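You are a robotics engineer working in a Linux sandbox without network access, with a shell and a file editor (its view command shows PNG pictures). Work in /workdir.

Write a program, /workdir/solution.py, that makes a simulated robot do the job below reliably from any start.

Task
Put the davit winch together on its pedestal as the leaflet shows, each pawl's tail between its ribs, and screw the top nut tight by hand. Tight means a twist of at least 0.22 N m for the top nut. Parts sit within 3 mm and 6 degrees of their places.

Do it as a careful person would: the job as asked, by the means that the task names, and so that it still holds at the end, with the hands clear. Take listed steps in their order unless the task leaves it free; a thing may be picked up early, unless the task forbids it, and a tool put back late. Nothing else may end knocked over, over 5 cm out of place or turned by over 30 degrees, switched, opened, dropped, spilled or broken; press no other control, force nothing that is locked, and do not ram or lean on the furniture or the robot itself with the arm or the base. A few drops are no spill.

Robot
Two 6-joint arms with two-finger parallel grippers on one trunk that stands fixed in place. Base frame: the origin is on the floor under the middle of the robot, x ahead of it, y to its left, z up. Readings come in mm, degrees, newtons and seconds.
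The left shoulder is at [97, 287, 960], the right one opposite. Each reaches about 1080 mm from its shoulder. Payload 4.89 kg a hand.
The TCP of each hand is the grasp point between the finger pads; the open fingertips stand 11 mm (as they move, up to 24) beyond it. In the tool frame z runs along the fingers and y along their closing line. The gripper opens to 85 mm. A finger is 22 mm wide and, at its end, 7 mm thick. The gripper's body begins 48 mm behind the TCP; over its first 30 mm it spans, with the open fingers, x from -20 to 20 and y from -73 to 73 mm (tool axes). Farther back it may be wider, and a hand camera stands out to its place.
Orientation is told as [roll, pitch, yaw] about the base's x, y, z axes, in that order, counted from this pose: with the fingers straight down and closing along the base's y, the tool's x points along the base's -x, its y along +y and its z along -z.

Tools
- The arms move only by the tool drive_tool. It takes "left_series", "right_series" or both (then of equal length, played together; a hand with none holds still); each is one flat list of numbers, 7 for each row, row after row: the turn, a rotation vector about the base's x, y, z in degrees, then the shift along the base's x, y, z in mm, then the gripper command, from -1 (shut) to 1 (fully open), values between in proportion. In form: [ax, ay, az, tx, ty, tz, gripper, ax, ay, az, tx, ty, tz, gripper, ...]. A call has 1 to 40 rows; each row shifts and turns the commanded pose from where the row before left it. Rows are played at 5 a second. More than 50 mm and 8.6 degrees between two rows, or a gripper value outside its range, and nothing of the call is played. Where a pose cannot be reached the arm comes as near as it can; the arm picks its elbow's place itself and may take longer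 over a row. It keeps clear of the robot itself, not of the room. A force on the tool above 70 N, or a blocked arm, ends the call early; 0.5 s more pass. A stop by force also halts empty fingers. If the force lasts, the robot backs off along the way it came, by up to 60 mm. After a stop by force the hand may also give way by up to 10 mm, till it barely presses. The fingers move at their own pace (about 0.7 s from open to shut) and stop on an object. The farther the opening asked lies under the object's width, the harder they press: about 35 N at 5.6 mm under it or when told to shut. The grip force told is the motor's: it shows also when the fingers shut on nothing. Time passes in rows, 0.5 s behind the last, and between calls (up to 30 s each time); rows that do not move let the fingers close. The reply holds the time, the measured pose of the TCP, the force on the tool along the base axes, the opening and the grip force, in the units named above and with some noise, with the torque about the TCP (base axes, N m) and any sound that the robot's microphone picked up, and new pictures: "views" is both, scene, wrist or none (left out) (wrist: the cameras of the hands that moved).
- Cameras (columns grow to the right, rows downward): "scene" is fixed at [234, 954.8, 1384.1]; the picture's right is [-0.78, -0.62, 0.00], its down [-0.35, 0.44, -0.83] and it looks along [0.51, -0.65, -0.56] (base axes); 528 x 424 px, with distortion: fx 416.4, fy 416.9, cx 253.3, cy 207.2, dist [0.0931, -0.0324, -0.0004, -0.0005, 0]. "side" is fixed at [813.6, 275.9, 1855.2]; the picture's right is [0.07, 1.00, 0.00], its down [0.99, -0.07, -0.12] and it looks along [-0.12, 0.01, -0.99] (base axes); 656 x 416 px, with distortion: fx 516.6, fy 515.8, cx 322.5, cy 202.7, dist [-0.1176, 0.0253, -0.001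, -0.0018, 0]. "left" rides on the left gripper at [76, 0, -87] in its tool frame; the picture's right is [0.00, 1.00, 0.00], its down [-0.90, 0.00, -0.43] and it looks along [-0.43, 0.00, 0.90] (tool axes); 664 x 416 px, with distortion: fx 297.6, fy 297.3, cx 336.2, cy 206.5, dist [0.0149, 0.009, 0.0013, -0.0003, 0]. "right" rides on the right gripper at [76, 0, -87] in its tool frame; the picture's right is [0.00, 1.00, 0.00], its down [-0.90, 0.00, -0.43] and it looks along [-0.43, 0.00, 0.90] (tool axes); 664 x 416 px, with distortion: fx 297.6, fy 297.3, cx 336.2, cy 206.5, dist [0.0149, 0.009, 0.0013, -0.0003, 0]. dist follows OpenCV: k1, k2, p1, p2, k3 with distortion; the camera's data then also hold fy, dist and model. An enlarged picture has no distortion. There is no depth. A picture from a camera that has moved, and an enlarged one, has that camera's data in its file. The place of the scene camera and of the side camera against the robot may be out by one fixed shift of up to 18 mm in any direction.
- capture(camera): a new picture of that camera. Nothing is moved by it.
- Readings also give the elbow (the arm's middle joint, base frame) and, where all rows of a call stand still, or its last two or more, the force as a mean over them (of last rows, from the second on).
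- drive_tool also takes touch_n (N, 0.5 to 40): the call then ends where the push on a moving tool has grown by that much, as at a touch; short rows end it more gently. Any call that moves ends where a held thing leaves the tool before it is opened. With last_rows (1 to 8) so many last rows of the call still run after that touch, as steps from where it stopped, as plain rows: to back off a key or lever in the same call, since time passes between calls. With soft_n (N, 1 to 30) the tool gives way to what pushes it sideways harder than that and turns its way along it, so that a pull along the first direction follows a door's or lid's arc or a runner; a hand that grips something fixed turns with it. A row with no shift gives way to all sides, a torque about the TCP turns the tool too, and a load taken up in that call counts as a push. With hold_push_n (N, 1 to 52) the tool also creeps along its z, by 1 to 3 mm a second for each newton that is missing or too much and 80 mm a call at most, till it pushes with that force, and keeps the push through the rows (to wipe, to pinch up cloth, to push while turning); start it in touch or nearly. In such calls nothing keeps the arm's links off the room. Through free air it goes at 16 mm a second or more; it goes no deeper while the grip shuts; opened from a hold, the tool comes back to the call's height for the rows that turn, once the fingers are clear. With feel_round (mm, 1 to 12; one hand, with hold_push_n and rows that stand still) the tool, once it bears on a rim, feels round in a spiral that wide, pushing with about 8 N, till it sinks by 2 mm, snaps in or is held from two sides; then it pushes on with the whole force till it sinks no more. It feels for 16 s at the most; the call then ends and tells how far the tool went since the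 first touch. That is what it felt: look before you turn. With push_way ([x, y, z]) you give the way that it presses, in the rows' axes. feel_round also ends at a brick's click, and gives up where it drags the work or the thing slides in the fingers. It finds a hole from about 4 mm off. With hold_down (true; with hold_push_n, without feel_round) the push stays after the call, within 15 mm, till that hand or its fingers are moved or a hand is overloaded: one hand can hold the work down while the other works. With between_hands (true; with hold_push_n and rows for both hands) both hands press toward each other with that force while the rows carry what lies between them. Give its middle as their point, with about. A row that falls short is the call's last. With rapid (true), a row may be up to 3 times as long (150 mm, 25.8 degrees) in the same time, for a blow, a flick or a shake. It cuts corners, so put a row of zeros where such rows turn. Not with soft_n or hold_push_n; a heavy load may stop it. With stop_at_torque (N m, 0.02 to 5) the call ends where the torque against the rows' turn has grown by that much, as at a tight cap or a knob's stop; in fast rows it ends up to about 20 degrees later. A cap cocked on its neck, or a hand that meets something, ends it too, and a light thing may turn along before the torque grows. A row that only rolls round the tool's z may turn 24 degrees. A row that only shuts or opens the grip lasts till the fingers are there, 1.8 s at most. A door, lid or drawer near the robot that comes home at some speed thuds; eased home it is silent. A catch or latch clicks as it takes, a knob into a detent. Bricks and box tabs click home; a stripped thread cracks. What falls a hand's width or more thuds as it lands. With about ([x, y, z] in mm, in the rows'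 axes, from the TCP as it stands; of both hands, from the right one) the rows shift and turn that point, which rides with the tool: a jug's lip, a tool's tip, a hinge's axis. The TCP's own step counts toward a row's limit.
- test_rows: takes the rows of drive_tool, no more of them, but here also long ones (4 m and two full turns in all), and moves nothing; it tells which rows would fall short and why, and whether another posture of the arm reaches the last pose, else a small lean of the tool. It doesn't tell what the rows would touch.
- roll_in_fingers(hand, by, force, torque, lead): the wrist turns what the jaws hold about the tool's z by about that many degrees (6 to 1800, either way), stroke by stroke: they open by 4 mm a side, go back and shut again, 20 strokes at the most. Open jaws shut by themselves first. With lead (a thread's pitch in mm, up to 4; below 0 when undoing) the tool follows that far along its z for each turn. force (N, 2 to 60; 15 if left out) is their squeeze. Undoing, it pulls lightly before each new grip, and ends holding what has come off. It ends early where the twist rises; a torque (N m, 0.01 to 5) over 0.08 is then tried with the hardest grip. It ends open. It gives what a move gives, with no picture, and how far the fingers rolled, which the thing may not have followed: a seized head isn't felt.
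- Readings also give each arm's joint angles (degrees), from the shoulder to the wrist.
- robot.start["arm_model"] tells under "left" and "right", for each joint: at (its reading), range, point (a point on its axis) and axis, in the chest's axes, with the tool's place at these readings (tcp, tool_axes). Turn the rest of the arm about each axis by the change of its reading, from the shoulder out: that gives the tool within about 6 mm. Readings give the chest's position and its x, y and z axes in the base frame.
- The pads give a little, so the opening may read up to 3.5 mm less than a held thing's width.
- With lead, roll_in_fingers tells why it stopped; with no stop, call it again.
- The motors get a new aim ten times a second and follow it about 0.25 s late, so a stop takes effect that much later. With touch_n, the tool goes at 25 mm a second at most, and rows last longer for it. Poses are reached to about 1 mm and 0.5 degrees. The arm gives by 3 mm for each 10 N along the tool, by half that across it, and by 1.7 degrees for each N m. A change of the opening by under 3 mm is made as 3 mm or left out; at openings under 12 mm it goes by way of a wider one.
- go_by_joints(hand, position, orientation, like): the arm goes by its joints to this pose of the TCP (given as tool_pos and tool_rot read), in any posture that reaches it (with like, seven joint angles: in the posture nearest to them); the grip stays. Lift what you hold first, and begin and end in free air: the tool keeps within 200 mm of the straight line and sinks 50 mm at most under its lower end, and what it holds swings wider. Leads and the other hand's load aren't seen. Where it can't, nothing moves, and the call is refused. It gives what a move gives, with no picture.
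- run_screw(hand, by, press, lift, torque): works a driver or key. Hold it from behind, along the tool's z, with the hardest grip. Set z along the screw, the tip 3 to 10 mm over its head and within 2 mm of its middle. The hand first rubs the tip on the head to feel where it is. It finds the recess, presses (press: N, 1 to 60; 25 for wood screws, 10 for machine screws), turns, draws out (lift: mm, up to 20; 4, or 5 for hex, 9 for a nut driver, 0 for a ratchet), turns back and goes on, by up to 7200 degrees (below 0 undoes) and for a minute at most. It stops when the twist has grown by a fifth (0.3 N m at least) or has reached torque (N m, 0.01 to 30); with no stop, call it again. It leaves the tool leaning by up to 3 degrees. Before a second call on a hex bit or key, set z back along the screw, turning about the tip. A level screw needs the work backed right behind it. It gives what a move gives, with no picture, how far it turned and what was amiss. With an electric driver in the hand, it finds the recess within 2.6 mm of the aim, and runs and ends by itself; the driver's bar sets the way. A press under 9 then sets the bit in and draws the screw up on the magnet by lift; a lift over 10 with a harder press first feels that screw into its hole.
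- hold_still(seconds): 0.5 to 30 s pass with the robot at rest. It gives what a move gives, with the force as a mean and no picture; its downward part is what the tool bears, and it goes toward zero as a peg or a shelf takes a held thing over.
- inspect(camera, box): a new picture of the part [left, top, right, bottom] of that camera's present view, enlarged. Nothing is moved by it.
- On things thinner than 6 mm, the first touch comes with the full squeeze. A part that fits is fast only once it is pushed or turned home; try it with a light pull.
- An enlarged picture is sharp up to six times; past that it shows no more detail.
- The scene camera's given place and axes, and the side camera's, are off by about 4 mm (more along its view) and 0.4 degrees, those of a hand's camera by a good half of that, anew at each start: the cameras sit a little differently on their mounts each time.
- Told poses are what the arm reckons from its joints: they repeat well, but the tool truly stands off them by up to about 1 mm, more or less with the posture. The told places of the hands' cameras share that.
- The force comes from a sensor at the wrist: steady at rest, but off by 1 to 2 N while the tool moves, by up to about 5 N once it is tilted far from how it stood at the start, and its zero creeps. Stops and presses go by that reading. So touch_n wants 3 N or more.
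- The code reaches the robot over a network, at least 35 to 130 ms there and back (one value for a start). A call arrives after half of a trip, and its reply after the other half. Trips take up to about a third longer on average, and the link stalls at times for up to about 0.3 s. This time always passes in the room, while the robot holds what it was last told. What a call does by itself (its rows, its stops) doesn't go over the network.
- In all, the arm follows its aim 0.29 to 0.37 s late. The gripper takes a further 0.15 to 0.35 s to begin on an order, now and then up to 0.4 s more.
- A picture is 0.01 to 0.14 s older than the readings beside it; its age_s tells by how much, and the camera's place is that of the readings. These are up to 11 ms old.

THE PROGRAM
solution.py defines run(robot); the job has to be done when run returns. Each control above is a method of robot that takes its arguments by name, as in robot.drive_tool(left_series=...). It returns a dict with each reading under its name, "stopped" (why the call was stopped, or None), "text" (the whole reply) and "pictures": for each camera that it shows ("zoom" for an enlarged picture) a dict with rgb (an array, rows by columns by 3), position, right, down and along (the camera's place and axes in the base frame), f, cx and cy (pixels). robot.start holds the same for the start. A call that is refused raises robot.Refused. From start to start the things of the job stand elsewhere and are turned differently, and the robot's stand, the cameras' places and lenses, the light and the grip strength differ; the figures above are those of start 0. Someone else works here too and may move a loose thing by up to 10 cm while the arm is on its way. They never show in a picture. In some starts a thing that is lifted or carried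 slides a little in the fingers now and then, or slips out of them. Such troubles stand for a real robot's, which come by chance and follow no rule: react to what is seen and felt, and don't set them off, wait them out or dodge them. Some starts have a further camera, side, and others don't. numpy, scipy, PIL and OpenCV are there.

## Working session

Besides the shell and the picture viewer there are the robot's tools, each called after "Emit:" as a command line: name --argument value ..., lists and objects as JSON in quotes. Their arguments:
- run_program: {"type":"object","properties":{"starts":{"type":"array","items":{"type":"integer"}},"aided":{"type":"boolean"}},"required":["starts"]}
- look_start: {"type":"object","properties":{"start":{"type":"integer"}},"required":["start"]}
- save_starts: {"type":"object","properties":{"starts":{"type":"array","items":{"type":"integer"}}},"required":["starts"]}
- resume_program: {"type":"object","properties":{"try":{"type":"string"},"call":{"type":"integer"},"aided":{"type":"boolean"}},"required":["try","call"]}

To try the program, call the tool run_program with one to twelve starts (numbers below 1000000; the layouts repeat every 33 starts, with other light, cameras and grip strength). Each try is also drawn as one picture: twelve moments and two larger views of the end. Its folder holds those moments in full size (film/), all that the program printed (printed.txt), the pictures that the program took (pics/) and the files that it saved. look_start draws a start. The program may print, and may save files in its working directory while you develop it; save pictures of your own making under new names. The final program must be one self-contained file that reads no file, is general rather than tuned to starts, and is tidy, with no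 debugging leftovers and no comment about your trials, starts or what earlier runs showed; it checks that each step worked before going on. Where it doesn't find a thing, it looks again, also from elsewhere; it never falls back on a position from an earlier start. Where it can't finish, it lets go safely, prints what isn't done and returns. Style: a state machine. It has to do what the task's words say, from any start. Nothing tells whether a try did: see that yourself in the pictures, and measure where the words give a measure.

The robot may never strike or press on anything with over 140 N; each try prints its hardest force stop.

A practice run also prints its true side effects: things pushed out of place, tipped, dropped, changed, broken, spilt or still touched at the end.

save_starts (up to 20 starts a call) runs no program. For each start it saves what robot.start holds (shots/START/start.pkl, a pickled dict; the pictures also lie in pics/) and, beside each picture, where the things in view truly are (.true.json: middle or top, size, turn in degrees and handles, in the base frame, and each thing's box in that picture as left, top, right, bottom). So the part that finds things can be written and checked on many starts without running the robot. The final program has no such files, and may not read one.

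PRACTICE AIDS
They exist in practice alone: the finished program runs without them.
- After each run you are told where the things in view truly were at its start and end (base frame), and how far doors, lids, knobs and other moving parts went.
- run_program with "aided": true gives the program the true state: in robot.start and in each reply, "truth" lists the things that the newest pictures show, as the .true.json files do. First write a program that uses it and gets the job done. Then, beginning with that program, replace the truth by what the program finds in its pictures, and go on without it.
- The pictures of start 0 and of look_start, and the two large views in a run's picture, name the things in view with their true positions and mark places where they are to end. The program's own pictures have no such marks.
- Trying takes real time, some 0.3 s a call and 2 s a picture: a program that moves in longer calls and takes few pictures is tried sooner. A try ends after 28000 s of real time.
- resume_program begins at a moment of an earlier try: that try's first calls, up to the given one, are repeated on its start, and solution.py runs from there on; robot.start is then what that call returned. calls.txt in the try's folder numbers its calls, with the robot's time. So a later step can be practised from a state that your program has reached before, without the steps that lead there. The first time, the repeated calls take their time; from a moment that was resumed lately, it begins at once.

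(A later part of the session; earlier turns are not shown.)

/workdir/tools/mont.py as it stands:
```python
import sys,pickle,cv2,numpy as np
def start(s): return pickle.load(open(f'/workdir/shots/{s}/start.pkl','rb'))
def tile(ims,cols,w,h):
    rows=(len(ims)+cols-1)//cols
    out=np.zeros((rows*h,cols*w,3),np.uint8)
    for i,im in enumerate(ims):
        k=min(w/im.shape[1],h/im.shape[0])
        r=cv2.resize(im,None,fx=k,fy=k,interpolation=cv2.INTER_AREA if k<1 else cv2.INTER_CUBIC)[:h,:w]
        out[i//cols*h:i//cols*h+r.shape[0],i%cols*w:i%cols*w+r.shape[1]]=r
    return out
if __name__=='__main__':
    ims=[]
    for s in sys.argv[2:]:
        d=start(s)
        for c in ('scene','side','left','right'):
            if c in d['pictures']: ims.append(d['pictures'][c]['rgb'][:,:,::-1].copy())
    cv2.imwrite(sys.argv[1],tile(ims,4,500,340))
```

```bash
cd /workdir; cat src/g_job.py src/zz_dev.py; cat build.sh tools/rp.py tools/resume.py tools/ed.py; ls runs tools
```

```text
# ----------------------------------------------------------------------------- the state machine

HOVER = 45.0
CRUISE = 85.0


class State(Enum):
    FIND_PEDESTAL = auto()
    CALIBRATE = auto()
    SURVEY = auto()
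    CHOOSE = auto()
    SEARCH = auto()
    INSPECT = auto()
    APPROACH = auto()
    GRASP = auto()
    ALIGN = auto()
    INSERT = auto()
    RELEASE = auto()
    VERIFY = auto()
    TIGHTEN = auto()
    RECOVER = auto()
    FINISH = auto()
    DONE = auto()


class Job:
    """The states of the job. Each method named after a state does its work and names the next."""

    def __init__(self, robot):
        self.robot = robot
        self.arms = [Arm(robot, "left"), Arm(robot, "right")]
        self.todo, self.failures = list(STEPS), 0
        self.site = self.part = self.grip = self.target = self.last_seen = None
        self.glimpses, self.carrying = [], False

    @property
    def step(self):
        return self.todo[0]

    @property
    def usable_arms(self):
        return [arm for arm in self.arms if arm.calibrated]

    @property
    def missing(self):
        """The kinds of the parts that are still needed and haven't been found."""
        return list((Counter(step.kind for step in self.todo) - Counter(p.kind for p in self.site.loose)).elements())

    def nearest_arms(self, point):
        return sorted(self.usable_arms or self.arms, key=lambda arm: np.linalg.norm(point - arm.base))

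    def park(self, arm):
        rest = Pose(arm.base + (360, arm.side * 80, 140), FINGERS_DOWN)
        if np.linalg.norm(arm.tool.t - rest.t) > 20:
            arm.move(*route(arm, rest, self.site.relief(blanket=CRUISE)))

    def travel(self, arm, goal, load=()):
        """Move an arm over the bench to a goal, once the other one is out of its way."""
        self.park(next(other for other in self.arms if other is not arm))
        far = np.linalg.norm((goal.t - arm.tool.t)[:2]) > 100
        arm.move(*route(arm, goal, self.site.relief(blanket=RAIL if load else CRUISE * far), load))

    def look(self, arms, points, distance, dislike, frame=None):
        """A picture of the points by the first of the arms that can get a view, or None."""
        for arm in arms:
            pose = viewpoint(arm, self.site, points, distance, dislike)
            if pose:
                self.travel(arm, pose)
                return arm.photograph(points if frame is None else frame)
        return None

    def look_down(self, middle, dislike):
        return self.look(self.nearest_arms(middle), middle + hoop(60), 330, dislike, middle + hoop(155))

    def find_pedestal(self):
        views = [View(picture) for picture in self.robot.start["pictures"].values()]
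        for guess, angle in itertools.product(pedestal_guesses(views), (10, 30)):
            self.site = Site(Pose(guess), blanket=280)
            view = self.look(self.nearest_arms(guess), guess + hoop(120, 20), 400, slant(angle))
            fit = view and recognise_pedestal(view, guess)
            if fit:
                self.site = Site(fit.pose, blanket=110)
                return State.CALIBRATE
        raise Trouble("the pedestal wasn't found")

    def calibrate(self):
        """Find how each hand's camera truly sits, by looking at the pedestal from several sides."""
        site, doubt = self.site, spread(8, 3)
        points = site.pedestal @ np.vstack([hoop(62, FLANGE), hoop(16, COLUMN_TOP)])
        frame = site.pedestal @ np.vstack([hoop(90, 13), hoop(20, COLUMN_TOP)])
        for arm in self.nearest_arms(site.pedestal.t):
            views, fits = [], []

            def dislike(sight, t, R):
                apart = np.min([np.full(len(R), 100.0)] + [turn_between(R, view.tool.R) for view in views], 0)
                fingers = slant(25, [view.tool.R[:, 2] for view in views])(R[..., 2], t, R)
                return 0.3 * slant(30)(sight, t, R) + 0.6 * fingers - apart / 40
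            for _ in range(5):
                view = self.look([arm], points, 230, dislike, frame)
                fit = view and view.locate(site.assembly, Fit(site.pedestal, spread(8, 3)), 12, span=150)
                trace(arm.name, fit and (fit.support, fit.pose.minus(site.pedestal)))
                if fit and fit.support > 0.45:
                    views.append(view)
                    fits.append(fit)
            if len(fits) >= 3:
                arm.mount, pedestal = hand_eye(views, fits, arm.mount, Fit(site.pedestal, doubt))
                site.pedestal = site.pedestal if self.usable_arms else pedestal
                arm.calibrated, doubt = True, spread(0.7, 0.2)
                trace(arm.name, arm.mount.t, pedestal.t, pedestal.yaw)
        if not self.usable_arms:
            raise Trouble("no camera could be calibrated")
        return State.SURVEY

    def survey(self):
        site = self.site
        places = [(x * way, y) for y, way in ((-380, -1), (-160, 1), (160, -1), (380, 1)) for x in (-105, 105)]
        views = list(filter(None, (self.look_down(site.bench @ (*place, BOARD), slant(0)) for place in places)))
        site.fit_bench(views)
        site.spot(views, self.missing)
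        site.blanket = 0.0
        trace([(p.kind.name, (site.bench.inverse() @ p.fit.pose.t).round(), round(p.fit.support, 2)) for p in site.loose])
        return State.CHOOSE

    def choose(self):
        """Of the parts that suit the next step, take the one with the easiest grip."""
        if not self.todo:
            return State.TIGHTEN
        options = [(part, plan_grip(self.usable_arms, self.site, part, self.step))
                   for part in self.site.loose if part.kind is self.step.kind]
        if not options:
            self.last_seen = self.site.pedestal.t
            return State.SEARCH
        self.part, self.grip = min(options, key=lambda option: option[1].cost if option[1] else np.inf)
        return State.INSPECT

    def lookouts(self):
        """Pictures round the place where a part was last seen, and then of the whole bench."""
        sights = []
        for angle in (0, 30, 30):
            view = self.look_down(self.last_seen, slant(angle, sights))
            if view:
                sights.append(view.pose.R[:, 2])
                yield view
        places = [self.site.bench @ (x, y, BOARD) for x in (-105, 105) for y in (-560, -380, -190, 0, 190, 380, 560)]
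        for place in sorted(places, key=lambda place: np.linalg.norm(place - self.last_seen)):
            yield from filter(None, [self.look_down(place, slant(0))])

    def search(self):
        """Find a part that was moved or has fallen."""
        kind, views = self.step.kind, []
        lacking = self.missing.count(kind)
        for view in self.lookouts():
            views.append(view)
            self.site.spot([view], [kind], 0.55, fallen=True)
            if len(views) == 3 and self.missing.count(kind) == lacking:
                self.site.spot(views, [kind], 0.35, fallen=True)
            if self.missing.count(kind) < lacking:
                return State.CHOOSE
        self.site.spot(views, [kind], 0.2, fallen=True)
        if any(part.kind is kind for part in self.site.loose):
            return State.CHOOSE
        raise Trouble(f"the {kind.name} wasn't found")

    def hover_pose(self):
        grip = self.grip
        return (grip.source @ grip.hold).shifted(grip.source.R @ way_in(self.part.kind, grip.hold.R) + HOVER * UP)

    def inspect(self):
        """Measure the part and its neighbours, from another side than the hand will come from."""
        site, part, kind = self.site, self.part, self.part.kind
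        middle = part.fit.pose @ kind.centre
        arms, later = self.nearest_arms(middle), []
        if self.grip:
            arms, later = [self.grip.arm, *arms], [unit(middle - (self.hover_pose() @ self.grip.arm.mount).t)]
        top = hoop(kind.radius + 1, (part.fit.pose @ kind.hull)[:, 2].max() + 1) + middle * (1, 1, 0)
        frame = np.vstack([part.fit.pose @ kind.hull, middle + hoop(kind.radius + 42)])
        view = self.look(arms, top, 150 + 2 * kind.extent, slant(25, later), frame)
        self.glimpses = recognise(view, part, 14, site.bodies(but=part)) if view else []
        trace([(round(f.support, 2), f.pose @ kind.centre - middle, f.pose.tilt) for f in self.glimpses[:3]])
        if not self.glimpses:
            site.loose.remove(part)
            site.mistaken += [part] * part.fallen
            self.last_seen = middle
            raise Trouble(f"the {kind.name} isn't where it was")
        part.fit = self.glimpses[0]
        for other in site.loose:
            if other is not part and math.dist(other.fit.pose.t[:2], middle[:2]) < kind.radius + other.kind.radius + 30:
                other.fit = next(iter(recognise(view, other, 8, site.bodies(but=other))), other.fit)
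        return State.APPROACH

    def hover(self):
        """Plan the grip and bring the open fingers over the part."""
        self.grip = plan_grip(self.usable_arms, self.site, self.part, self.step)
        if not self.grip:
            raise Trouble(f"there is no way to grip the {self.part.kind.name}")
        arm, goal = self.grip.arm, self.hover_pose()
        trace(arm.name, "lean", math.degrees(math.asin(self.grip.hold.R[2, 0])), "cost", self.grip.cost, "drop", self.grip.drop)
        arm.set_opening(gap(self.part.kind, 4.5))
        if np.linalg.norm(goal.minus(arm.tool)) > 12:
            self.travel(arm, goal)
        return arm

    def approach(self):
        """From just above, measure the part again; the two pictures have to agree."""
        arm, part, kind = self.hover(), self.part, self.part.kind
        view = arm.photograph(np.vstack([part.fit.pose @ kind.hull, part.fit.pose @ kind.centre + hoop(kind.size + 8)]))
        fit = confirmed(view, kind, self.glimpses, self.site.bodies(but=part))
        if not fit:
            raise Trouble(f"two pictures of the {kind.name} disagree")
        part.fit = fit
        trace("at", self.site.bench.inverse() @ fit.pose.t, "tilt", fit.pose.tilt)
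        return State.GRASP

    def in_fingers(self):
        return -4.5 < self.grip.arm.width - self.part.kind.width < 1.5

    def check_hold(self):
        if not self.in_fingers():
            raise Trouble(f"the {self.part.kind.name} isn't in the fingers")

    def grasp(self):
        """Lower the fingers round the part, ready to stop at a touch; shut them and lift."""
        arm, kind = self.hover(), self.part.kind
        goal, above = self.grip.source @ self.grip.hold, self.hover_pose()
        entry = above.raised(-HOVER)
        if np.linalg.norm(entry.t - goal.t) > 1:
            arm.settle(above, 0.4)
        arm.creep((above.raised(-10), 25), (entry.raised(22), 25), (entry, 15), (goal, 15))
        trace("miss", goal.minus(arm.tool), arm.reading("wrist_force"), arm.reply["stopped"])
        if np.linalg.norm(goal.t - arm.tool.t) > 2.5:
            raise Trouble(f"the fingers met something on their way to the {kind.name}")
        arm.set_opening(kind.width - 8)
        trace("width", arm.width, arm.reading("finger_force"), arm.reading("wrist_force"))
        self.check_hold()
        self.grip.hold, self.carrying = self.grip.source.inverse() @ arm.tool, True
        self.site.loose.remove(self.part)
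        arm.move(arm.tool.raised(25), speed=50)
        trace("width", arm.width, arm.reading("wrist_force"))
        self.check_hold()
        return State.ALIGN

    def align(self):
        """Measure the held part and its guide in one picture, and bring the one over the other."""
        site, step, grip = self.site, self.step, self.grip
        arm, kind, seat = grip.arm, step.kind, site.pedestal @ step.seat
        self.travel(arm, standoff(site, step, grip), [grip.hold.inverse() @ kind.hull])
        self.check_hold()
        expected = arm.tool @ grip.hold.inverse()
        view = arm.photograph(np.vstack([expected @ kind.hull, seat @ step.mouth,
                                         seat @ hoop(kind.bore + 16, step.mouth[0, 2] - 5)]))
        held = recognise_held(view, kind, expected, site.screens())
        trace("held", held.support, held.seen_from(arm.tool).pose.minus(arm.tool.inverse() @ expected), np.diag(held.cov) ** 0.5)
        if held.support < 0.45:
            raise Trouble(f"the {kind.name} wasn't seen in the fingers")
        self.target = site.sighted_seat(view, step, [(kind.shape, held.pose)])
        trace("seat", self.target.minus(seat))
        if kind.round:
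            self.target = Pose(self.target.t, held.pose.levelled().R)
        grip.hold, grip.spin = held.pose.inverse() @ arm.tool, wrap(self.target.yaw - seat.yaw)
        if np.linalg.norm(self.target.minus(held.pose)[3:]) > 4:
            return State.ALIGN
        arm.move((self.target @ grip.hold).raised(step.travel + 12), speed=100)
        return State.INSERT

    def insert(self):
        """Lower the part by touch. Where it bears on a rim, lift it and try a little to one side."""
        step, grip = self.step, self.grip
        arm, rest = grip.arm, grip.drop + step.thread
        home, mouth = (self.target @ grip.hold).raised(rest), step.travel - rest
        entering = grip.hold.inverse() @ (0, 0, step.kind.hull[:, 2].min() * step.kind.round)
        height = mouth
        for aside in np.vstack([np.zeros((2, 3)), hoop(0.5, 0, 5)]):
            arm.settle(home.raised(height + 3).shifted(aside), step.play, entering)
            start, height = arm.tool, arm.tool.t[2] - home.t[2]
            legs = ((mouth - 4, 5), (4, 25), (0 if grip.drop else -1.5, 6))
            arm.creep(*((start.raised(z - height), speed) for z, speed in legs if z < height), touch=4)
            trace("short", start.t - home.t, arm.tool.minus(home), arm.reading("wrist_force"), str(arm.reply["stopped"])[:20])
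            self.check_hold()
            height = arm.tool.t[2] - home.t[2]
            if height < 2:
                return State.RELEASE
        raise Trouble(f"the {step.kind.name} didn't go home")

    def release(self):
        arm, kind = self.grip.arm, self.step.kind
        arm.set_opening(gap(kind, 3))
        self.carrying = False
        clear = arm.tool.raised(1).shifted(way_in(kind, arm.tool.R))
        arm.move(clear, clear.raised(25), speed=50)
        return State.VERIFY

    def verify(self):
        """See that the part sits in its place."""
        site, step, kind = self.site, self.step, self.step.kind
        seat = site.pedestal @ step.seat.raised(step.thread)
        points, frame = seat @ hoop(kind.radius, kind.height + 0.5), seat @ np.vstack([kind.hull, hoop(kind.extent + 25)])
        view = self.look([self.grip.arm, *self.usable_arms], points, 150 + kind.extent, slant(45), frame)
        fit = site.sighted_part(view, kind, seat)
        off = fit.pose.minus(step.seat.raised(step.thread))
        trace("sits", fit.support, off)
        if fit.support < 0.4 or np.linalg.norm(off[:3]) > 2.5 or np.linalg.norm(off[3:5 if kind.round else 6]) > 5:
            self.last_seen = seat.t
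            raise Trouble(f"the {kind.name} doesn't sit in its place")
        site.seated.append((kind, fit.pose))
        self.todo.pop(0)
        self.failures, site.mistaken = 0, []
        return State.CHOOSE

    def tighten(self):
        return State.FINISH

    def recover(self):
        """After some trouble: get clear, and go on from what the fingers and the pictures tell."""
        self.failures += 1
        if self.failures > 6 or not self.grip:
            return State.FINISH
        arm, kind = self.grip.arm, self.step.kind
        if self.carrying and self.in_fingers():
            arm.move(arm.tool.raised(8), speed=20)
            return State.ALIGN
        arm.set_opening(max(arm.opening, gap(kind, 3)))
        if self.carrying:
            self.carrying, self.last_seen = False, np.r_[arm.tool.t[:2], self.site.pedestal.t[2] + BOARD]
            if math.dist((arm.tool @ self.grip.hold.inverse()).t[:2], (self.site.pedestal @ self.step.seat).t[:2]) < 5:
                return State.VERIFY
        return State.CHOOSE if self.part in self.site.loose else State.SEARCH

    def finish(self):
        return State.DONE

    def advance(self, state):
        try:
            return getattr(self, state.name.lower())()
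        except (Trouble, self.robot.Refused) as trouble:
            print(f"{state.name}: {trouble}")
            return State.RECOVER


def run(robot):
    job, state = Job(robot), State.FIND_PEDESTAL
    while state is not State.DONE:
        state = job.advance(state)


# ======================================================= development only
import pickle, traceback, time as _time, base64, io, zlib
np.set_printoptions(precision=2, suppress=True, linewidth=200)


def _fmt(x):
    if isinstance(x, (float, np.floating)):
        return "%.2f" % x
    if isinstance(x, (list, tuple)):
        return "(" + " ".join(_fmt(y) for y in x) + ")"
    return str(x)


_out, _print = None, print


def trace(*a):
    _print("     ", *[_fmt(x) for x in a], file=_out, flush=True)


def print(*a):
    _print(*a)
    if _out:
        _print("!!", *a, file=_out, flush=True)


def _pack(reply):
    out = dict(reply); out["pictures"] = {}
    for k, p in (reply.get("pictures") or {}).items():
        q = dict(p); q["png"] = cv2.imencode(".png", q.pop("rgb"))[1].tobytes(); out["pictures"][k] = q
    return out


class _Recorder:
    def __init__(self, robot):
        self._robot, self.start, self.Refused = robot, robot.start, robot.Refused
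        self._file = open("log.pkl", "wb"); self.count = 0; self.t = 0
        pickle.dump(("start", {}, _pack(robot.start)), self._file); self._file.flush()

    def __getattr__(self, name):
        if name.startswith("_"):
        def call(**kw):
            self.count += 1
            try:
                reply = getattr(self._robot, name)(**kw)
            except self.Refused as e:
                pickle.dump((name, kw, "REFUSED " + str(e)), self._file); self._file.flush(); raise
            pickle.dump((name, kw, _pack(reply)), self._file); self._file.flush()
            self.t = reply.get("t", self.t)
            if "thud" in reply["text"] or "crack" in reply["text"]:
                trace("SOUND", self.count, [l for l in reply["text"].splitlines() if "thud" in l or "crack" in l])
            return reply
        return call


_CONST = {k: v for k, v in list(globals().items()) if isinstance(v, Kind)}
_CONST.update({"step%d" % i: s for i, s in enumerate(STEPS)})
_CLASSES = {k: v for k, v in list(globals().items()) if isinstance(v, type) and v.__module__ == Job.__module__}


class _P(pickle.Pickler):
    def persistent_id(self, o):
        if isinstance(o, (Kind, Step)):
            return next((k for k, v in _CONST.items() if v is o), None)
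        if isinstance(o, type) and _CLASSES.get(o.__name__) is o:
            return "class " + o.__name__
        if o is self.robot:
            return "robot"
        if isinstance(o, np.ndarray) and o.size > 20000:
            return "none"


class _U(pickle.Unpickler):
    def persistent_load(self, k):
        return self.robot if k == "robot" else None if k == "none" else _CLASSES[k[6:]] if k.startswith("class ") else _CONST[k]


def freeze(job):
    f = io.BytesIO(); p = _P(f); p.robot = job.robot; p.dump(job); return f.getvalue()


def thaw(blob, robot):
    u = _U(io.BytesIO(blob)); u.robot = robot; return u.load()


RESUME = None
STOP_AFTER = None
EXPERIMENT = None


def _states(job, state, robot, base, file):
    while state is not State.DONE:
        if STOP_AFTER is not None and len(STEPS) - len(job.todo) >= STOP_AFTER:
            break
        pickle.dump((base + robot.count, robot.count, state.name, len(STEPS) - len(job.todo), freeze(job)), file); file.flush()
        _print("[%d] t%.0f %s %s" % (base + robot.count, robot.t, state.name, job.step.kind.name if job.todo else ""), file=_out, flush=True)
        state = job.advance(state)


def run(robot):
    global _out
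    t0, _out = _time.time(), open("trace.txt", "w")
    robot = _Recorder(robot)
    try:
        if RESUME:
            base, name, blob = RESUME
            job, state = thaw(zlib.decompress(base64.b64decode(blob)), robot), State[name]
        else:
            base, job, state = 0, Job(robot), State.FIND_PEDESTAL
        if EXPERIMENT:
            state = EXPERIMENT(job, robot) or State.DONE
        _states(job, state, robot, base, open("states.pkl", "wb"))
    except Exception:
        print(traceback.format_exc())
    print("real time", round(_time.time() - t0), "cpu", round(_time.process_time()))
#!/bin/bash
# usage: build.sh [final | extra.py ...] ; dev builds append src/zz_dev.py and extras
cd /workdir
cat src/[a-y]_*.py src/zz_dev.py > lib.py
if [ "$1" = final ]; then cat src/[a-y]_*.py | grep -v '^ *trace(' > solution.py; else cat lib.py "$@" > solution.py; fi
python3 -m py_compile solution.py
# usage: rp.py RUN CALL NSTATES [cols] : replay states from a call, draw the fits -> v/rp.png
from viz import *
import lib
def states(run):
    f=open(f'/workdir/runs/{run}/states.pkl','rb'); L=[]
    while True:
        try: L.append(pickle.load(f))
        except Exception: return L
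_logs={}
def job_at(run,call,name=None):
    e=[e for e in states(run) if e[0]==call and name in (None,e[2])][0]
    r=_logs.get(run) or Replay(run); _logs.clear(); _logs[run]=r; r.count=e[1]
    return thaw(e[4],r),State[e[2]],r
VIEWS=[]
_ph=Arm.photograph
def ph(s,*a,**k):
    v=_ph(s,*a,**k); v.items={}; v.call=s.robot.count; VIEWS.append(v); return v
Arm.photograph=ph
_refine,_fits=View.refine,View.fits
def key(body,prior): return (id(body[0][0]),tuple((prior.pose.t/12).round()))
def refine(s,body,start,prior,others=(),*a,**k):
    f=_refine(s,body,start,prior,others,*a,**k)
    if hasattr(s,'items'): s.items[key(body,prior)]=(body,f,others)
    return f
def fits(s,body,prior,reach,guesses=(),others=(),*a,**k):
    F=_fits(s,body,prior,reach,guesses,others,*a,**k)
    if hasattr(s,'items'): s.items[key(body,prior)]=(body,F[0],others)
    return F
View.refine,View.fits=refine,fits
def sheet(cols=2,out='/workdir/v/rp.png',plain=False):
    ims=[]
    for v in VIEWS:
        if plain: ims.append(draw(v,[],str(v.call)))
        ims.append(draw(v,[(b,f.pose,o) for b,f,o in v.items.values()],'%d '%v.call+' '.join('%.2f'%f.support for b,f,o in v.items.values())))
    cv2.imwrite(out,tile(ims,cols,664,416))
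if __name__=='__main__':
    job,st,r=job_at(sys.argv[1],int(sys.argv[2]))
    try:
        for _ in range(int(sys.argv[3])):
            print(r.count,st.name); st=job.advance(st)
            if st is State.DONE: break
    except Diverged as e: print('diverged',e)
    sheet(int(sys.argv[4]) if len(sys.argv)>4 else 2,plain=len(sys.argv)>5)
# usage: resume.py RUN CALL [STATE] -> writes /tmp/resume.py (append with ./build.sh /tmp/resume.py)
import sys,pickle,zlib,base64
f=open(f'/workdir/runs/{sys.argv[1]}/states.pkl','rb'); hit=None
while True:
    try: e=pickle.load(f)
    except Exception: break
    if e[0]==int(sys.argv[2]) and (len(sys.argv)<4 or e[2]==sys.argv[3]) and not hit: hit=e
print(hit[:4])
open('/tmp/resume.py','w').write(f'\nRESUME = ({hit[0]}, {hit[2]!r}, {base64.b64encode(zlib.compress(hit[4])).decode()!r})\n')
def sub(p,old,new):
    p='/workdir/src/'+p; s=open(p).read(); assert old in s,(p,old); open(p,'w').write(s.replace(old,new))
def between(p,a,b,new):
    p='/workdir/src/'+p; s=open(p).read(); i=s.index(a); j=s.index(b,i) if b else len(s); open(p,'w').write(s[:i]+new+s[j:])
runs:
002_start1
004_start1
005_start1
006_start1
007_start1
008_start0
009_start1
010_start0
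010_start2
010_start22
010_start28
011_start0
011_start1
011_start2
012_start0
012_start1
012_start3
012_start4
013_start1
014_start1
015_start1
016_start1
017_start0
017_start1
017_start2
017_start3
017_start4
017_start5

tools:
base.py
ed.py
leaf.py
meas.py
mont.py
mounts.py
moves.py
partm.py
pedm.py
rect.py
resume.py
rp.py
t1.py
t10.py
t11.py
t2.py
t3.py
t4.py
t5.py
t6.py
t7.py
t8.py
t9.py
tl.py
truths.py
truths2.py
viz.py
```

```bash
cd /workdir; cat tools/viz.py; grep -n "gear" runs/017_start0/trace.txt | head -20; sed -n '/INSPECT gear/,+40p' runs/017_start0/trace.txt | head -60; cd tools; python3 rp.py 017_start0 91 1 2 plain
```

```text
import sys; sys.path[:0]=['/workdir','/workdir/tools']
from lib import *
import pickle,glob,time,json
from mont import start,tile
def draw(view,items,text=''):
    im=view.image.clip(0,255).astype(np.uint8)[:,:,::-1].copy()
    cols=[(0,255,0),(255,0,255),(0,255,255),(255,255,0)]
    for i,(body,pose,*others) in enumerate(items):
        e=view.visible(body,pose,*others)
        for u,v in view.project(pose@e[:,:3]): cv2.circle(im,(int(round(u*16)),int(round(v*16))),14,cols[i%4],-1,cv2.LINE_AA,4)
    for k,t in enumerate(text.split('\n')):
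        cv2.putText(im,t,(4,18+20*k),0,0.6,(0,0,0),3); cv2.putText(im,t,(4,18+20*k),0,0.6,(0,255,255),1)
    return im
def load(f): return pickle.load(open(f,'rb'))
def unpack(reply):
    if isinstance(reply,str): return reply
    out=dict(reply); out['pictures']={}
    for k,p in reply['pictures'].items():
        q=dict(p); q['rgb']=cv2.imdecode(np.frombuffer(q.pop('png'),np.uint8),1); out['pictures'][k]=q
    return out
def readlog(run):
    f=open(glob.glob(f'/workdir/runs/{run}*/log.pkl')[0] if '_' not in run else f'/workdir/runs/{run}/log.pkl','rb'); L=[]
    while True:
        try: n,k,r=pickle.load(f)
        except Exception: return L
        L.append((n,k,unpack(r)))
class Diverged(BaseException): pass
class Replay:
    class Refused(Exception): pass
    def __init__(s,run): s.log=readlog(run); s.start=s.log[0][2]; s.count=0
    def __getattr__(s,name):
        if name.startswith('_'): raise AttributeError(name)
        def call(**kw):
            s.count+=1
            if s.count>=len(s.log) or s.log[s.count][0]!=name: raise Diverged(f'{s.count} {name}')
            r=s.log[s.count][2]
            if isinstance(r,str): raise s.Refused(r)
            return r
        return call
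KINDS={'gear bush':BUSH,'winch gear':GEAR,'winch pawl':PAWL,'roller bearing':BEARING,'thrust washer':WASHER,'bearing spacer':SPACER,'winch drum':DRUM,'lower jaw':LOWER_JAW,'stripper ring':STRIPPER,'upper jaw':UPPER_JAW}
def truth(s):
    T={}
    for f in glob.glob(f'/workdir/shots/{s%33}/pics/*.true.json'):
        for t in json.load(open(f))['things']: T[(t['name'],tuple(t['centre']))]=t
    out=[]
    for t in T.values():
        if t['name'] in KINDS:
            k=KINDS[t['name']]; P=placed(*t['centre'],t['yaw'])
            off=(-7,0,-6.5) if k is PAWL else (0,0,25.5) if k is DRUM else (0,0,-k.height/2)
            out.append((k,P@Pose(off),t['tilt']))
    return out
17:      ((upper jaw [-35. 323.  17.] 0.95) (bush [-110. -203.    9.] 0.93) (washer [ 103. -154.   16.] 0.92) (bush [-110. -150.    9.] 0.92) (washer [ 103. -235.   16.] 0.92) (spacer [ -45. -282.    9.] 0.92) (lower jaw [ 84. 175.  16.] 0.84) (stripper ring [-106.  194.   17.] 0.83) (feeder arm [  95. -334.   29.] 0.80) (shaft [ -31. -350.   59.] 0.79) (drum [156. 356.  81.] 0.76) (top nut [-20. 153.   9.] 0.72) (bearing [  25. -154.    9.] 0.69) (bearing [  25. -229.    9.] 0.66) (gear [ -50. -215.    9.] 0.66) (gear [ -50. -150.    9.] 0.61) (pawl [-111. -325.    9.] 0.59) (pawl [-112. -252.    9.] 0.58))
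62:[75] t193 CHOOSE gear
63:[75] t193 INSPECT gear
65:[77] t195 APPROACH gear
69:[80] t201 GRASP gear
74:[83] t209 ALIGN gear
79:[86] t218 INSERT gear
81:[89] t224 RELEASE gear
82:[91] t228 VERIFY gear
85:!! VERIFY: the gear doesn't sit in its place
86:[93] t230 RECOVER gear
87:[93] t230 SEARCH gear
88:      ((0.55 gear [-8. 31.  9.] 0) (0.54 gear [-9. 31.  9.] 0) (0.54 gear [-8. 31. 10.] 0) (0.32 gear [ -9. -46.   9.] 0))
89:      ((0.44 gear [16. 30. 29.] 90) (0.44 gear [19. 26. 21.] 90) (0.42 gear [30. 11. 17.] 90) (0.34 gear [-50. -13.  19.] 90))
90:      ((0.43 gear [ -8. -51.  11.] 90) (0.40 gear [-24.  31.  13.] 90) (0.39 gear [ 19. -35.  24.] 90) (0.27 gear [11. 22. 32.] 96))
91:      ((0.54 gear [-9. 31.  9.] 0) (0.43 gear [ -8. -51.  11.] 90) (0.32 gear [ -9. -46.   9.] 0) (0.30 gear [-50. -13.  19.] 90))
92:[99] t244 CHOOSE gear
93:[99] t244 INSPECT gear
95:[101] t250 APPROACH gear
99:[104] t257 GRASP gear
[75] t193 INSPECT gear
      ((1.06 [ 0.06 -0.37  1.06] 0.54) (1.05 [ 0.08 -0.24  0.76] 0.54) (0.94 [ 0.08 -0.34  0.87] 0.22))
[77] t195 APPROACH gear
      left lean 30.00 cost 1.31 drop 0.00
      ((1.06 0.80 1.73) (1.05 0.60 1.59) (0.94 0.74 1.13) (0.94 0.70 0.81) (0.92 0.75 1.12) (0.51 0.30 2.61))
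      at [ -49.97 -150.1    10.21] tilt 0.09
[80] t201 GRASP gear
      left lean 30.00 cost 1.28 drop 0.00
      miss [ 0.32  0.21 -0.03  0.24 -0.08 -0.18] (-0.60 -1.00 0.00) None
      width 30.80 33.90 (-0.90 -1.00 0.10)
      width 30.80 (-0.50 -0.80 -1.70)
[83] t209 ALIGN gear
      held 0.61 [ 0.49 -0.47 -0.52  0.27  0.03  0.15] [0.04 0.05 0.23 0.21 0.23 3.  ]
      pedestal 0.78 [ 0.03  0.23  1.02 -0.08 -0.15  0.02]
      guide 0.87 [ 0.06  0.01  0.21 -0.13 -0.27 -0.  ]
      seat [-0.17  0.53  0.97 -0.   -0.    0.02]
[86] t218 INSERT gear
      short [-0.04 -0.29 18.7 ] [-0.14 -0.59  0.7   0.13 -0.05  0.  ] (0.20 0.10 0.10) stopped in row 14 (l
[89] t224 RELEASE gear
[91] t228 VERIFY gear
      pedestal 0.76 [-0.15  0.04  0.47 -0.16  0.03 -0.14]
      sits 0.32 [-0.67  0.44 -8.24 -0.06  0.62  4.03]
!! VERIFY: the gear doesn't sit in its place
[93] t230 RECOVER gear
[93] t230 SEARCH gear
      ((0.55 gear [-8. 31.  9.] 0) (0.54 gear [-9. 31.  9.] 0) (0.54 gear [-8. 31. 10.] 0) (0.32 gear [ -9. -46.   9.] 0))
      ((0.44 gear [16. 30. 29.] 90) (0.44 gear [19. 26. 21.] 90) (0.42 gear [30. 11. 17.] 90) (0.34 gear [-50. -13.  19.] 90))
      ((0.43 gear [ -8. -51.  11.] 90) (0.40 gear [-24.  31.  13.] 90) (0.39 gear [ 19. -35.  24.] 90) (0.27 gear [11. 22. 32.] 96))
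      ((0.54 gear [-9. 31.  9.] 0) (0.43 gear [ -8. -51.  11.] 90) (0.32 gear [ -9. -46.   9.] 0) (0.30 gear [-50. -13.  19.] 90))
[99] t244 CHOOSE gear
[99] t244 INSPECT gear
      ((0.92 [-0.28  0.27  0.12] 0.74) (0.90 [-0.26  0.1  -0.28] 0.45) (0.89 [-0.36  0.69  0.93] 1.01))
[101] t250 APPROACH gear
      left lean 20.00 cost 1.30 drop 0.00
      ((0.92 0.72 1.03) (0.90 0.83 1.65) (0.89 0.50 1.13) (0.84 0.80 1.50) (0.51 0.23 2.10))
      at [ -49.99 -214.42    9.86] tilt 0.41
[104] t257 GRASP gear
      left lean 20.00 cost 1.05 drop 0.00
      miss [-0.39  0.28  0.34 -0.08 -0.19  0.1 ] (-1.10 -0.30 -0.40) None
      width 30.80 34.30 (-1.10 -0.30 -0.40)
      width 30.80 (-1.10 -0.50 -2.00)
91 VERIFY
      pedestal 0.76 [-0.15  0.04  0.47 -0.16  0.03 -0.14]
      sits 0.32 [-0.67  0.44 -8.24 -0.06  0.62  4.03]
VERIFY: the gear doesn't sit in its place
```

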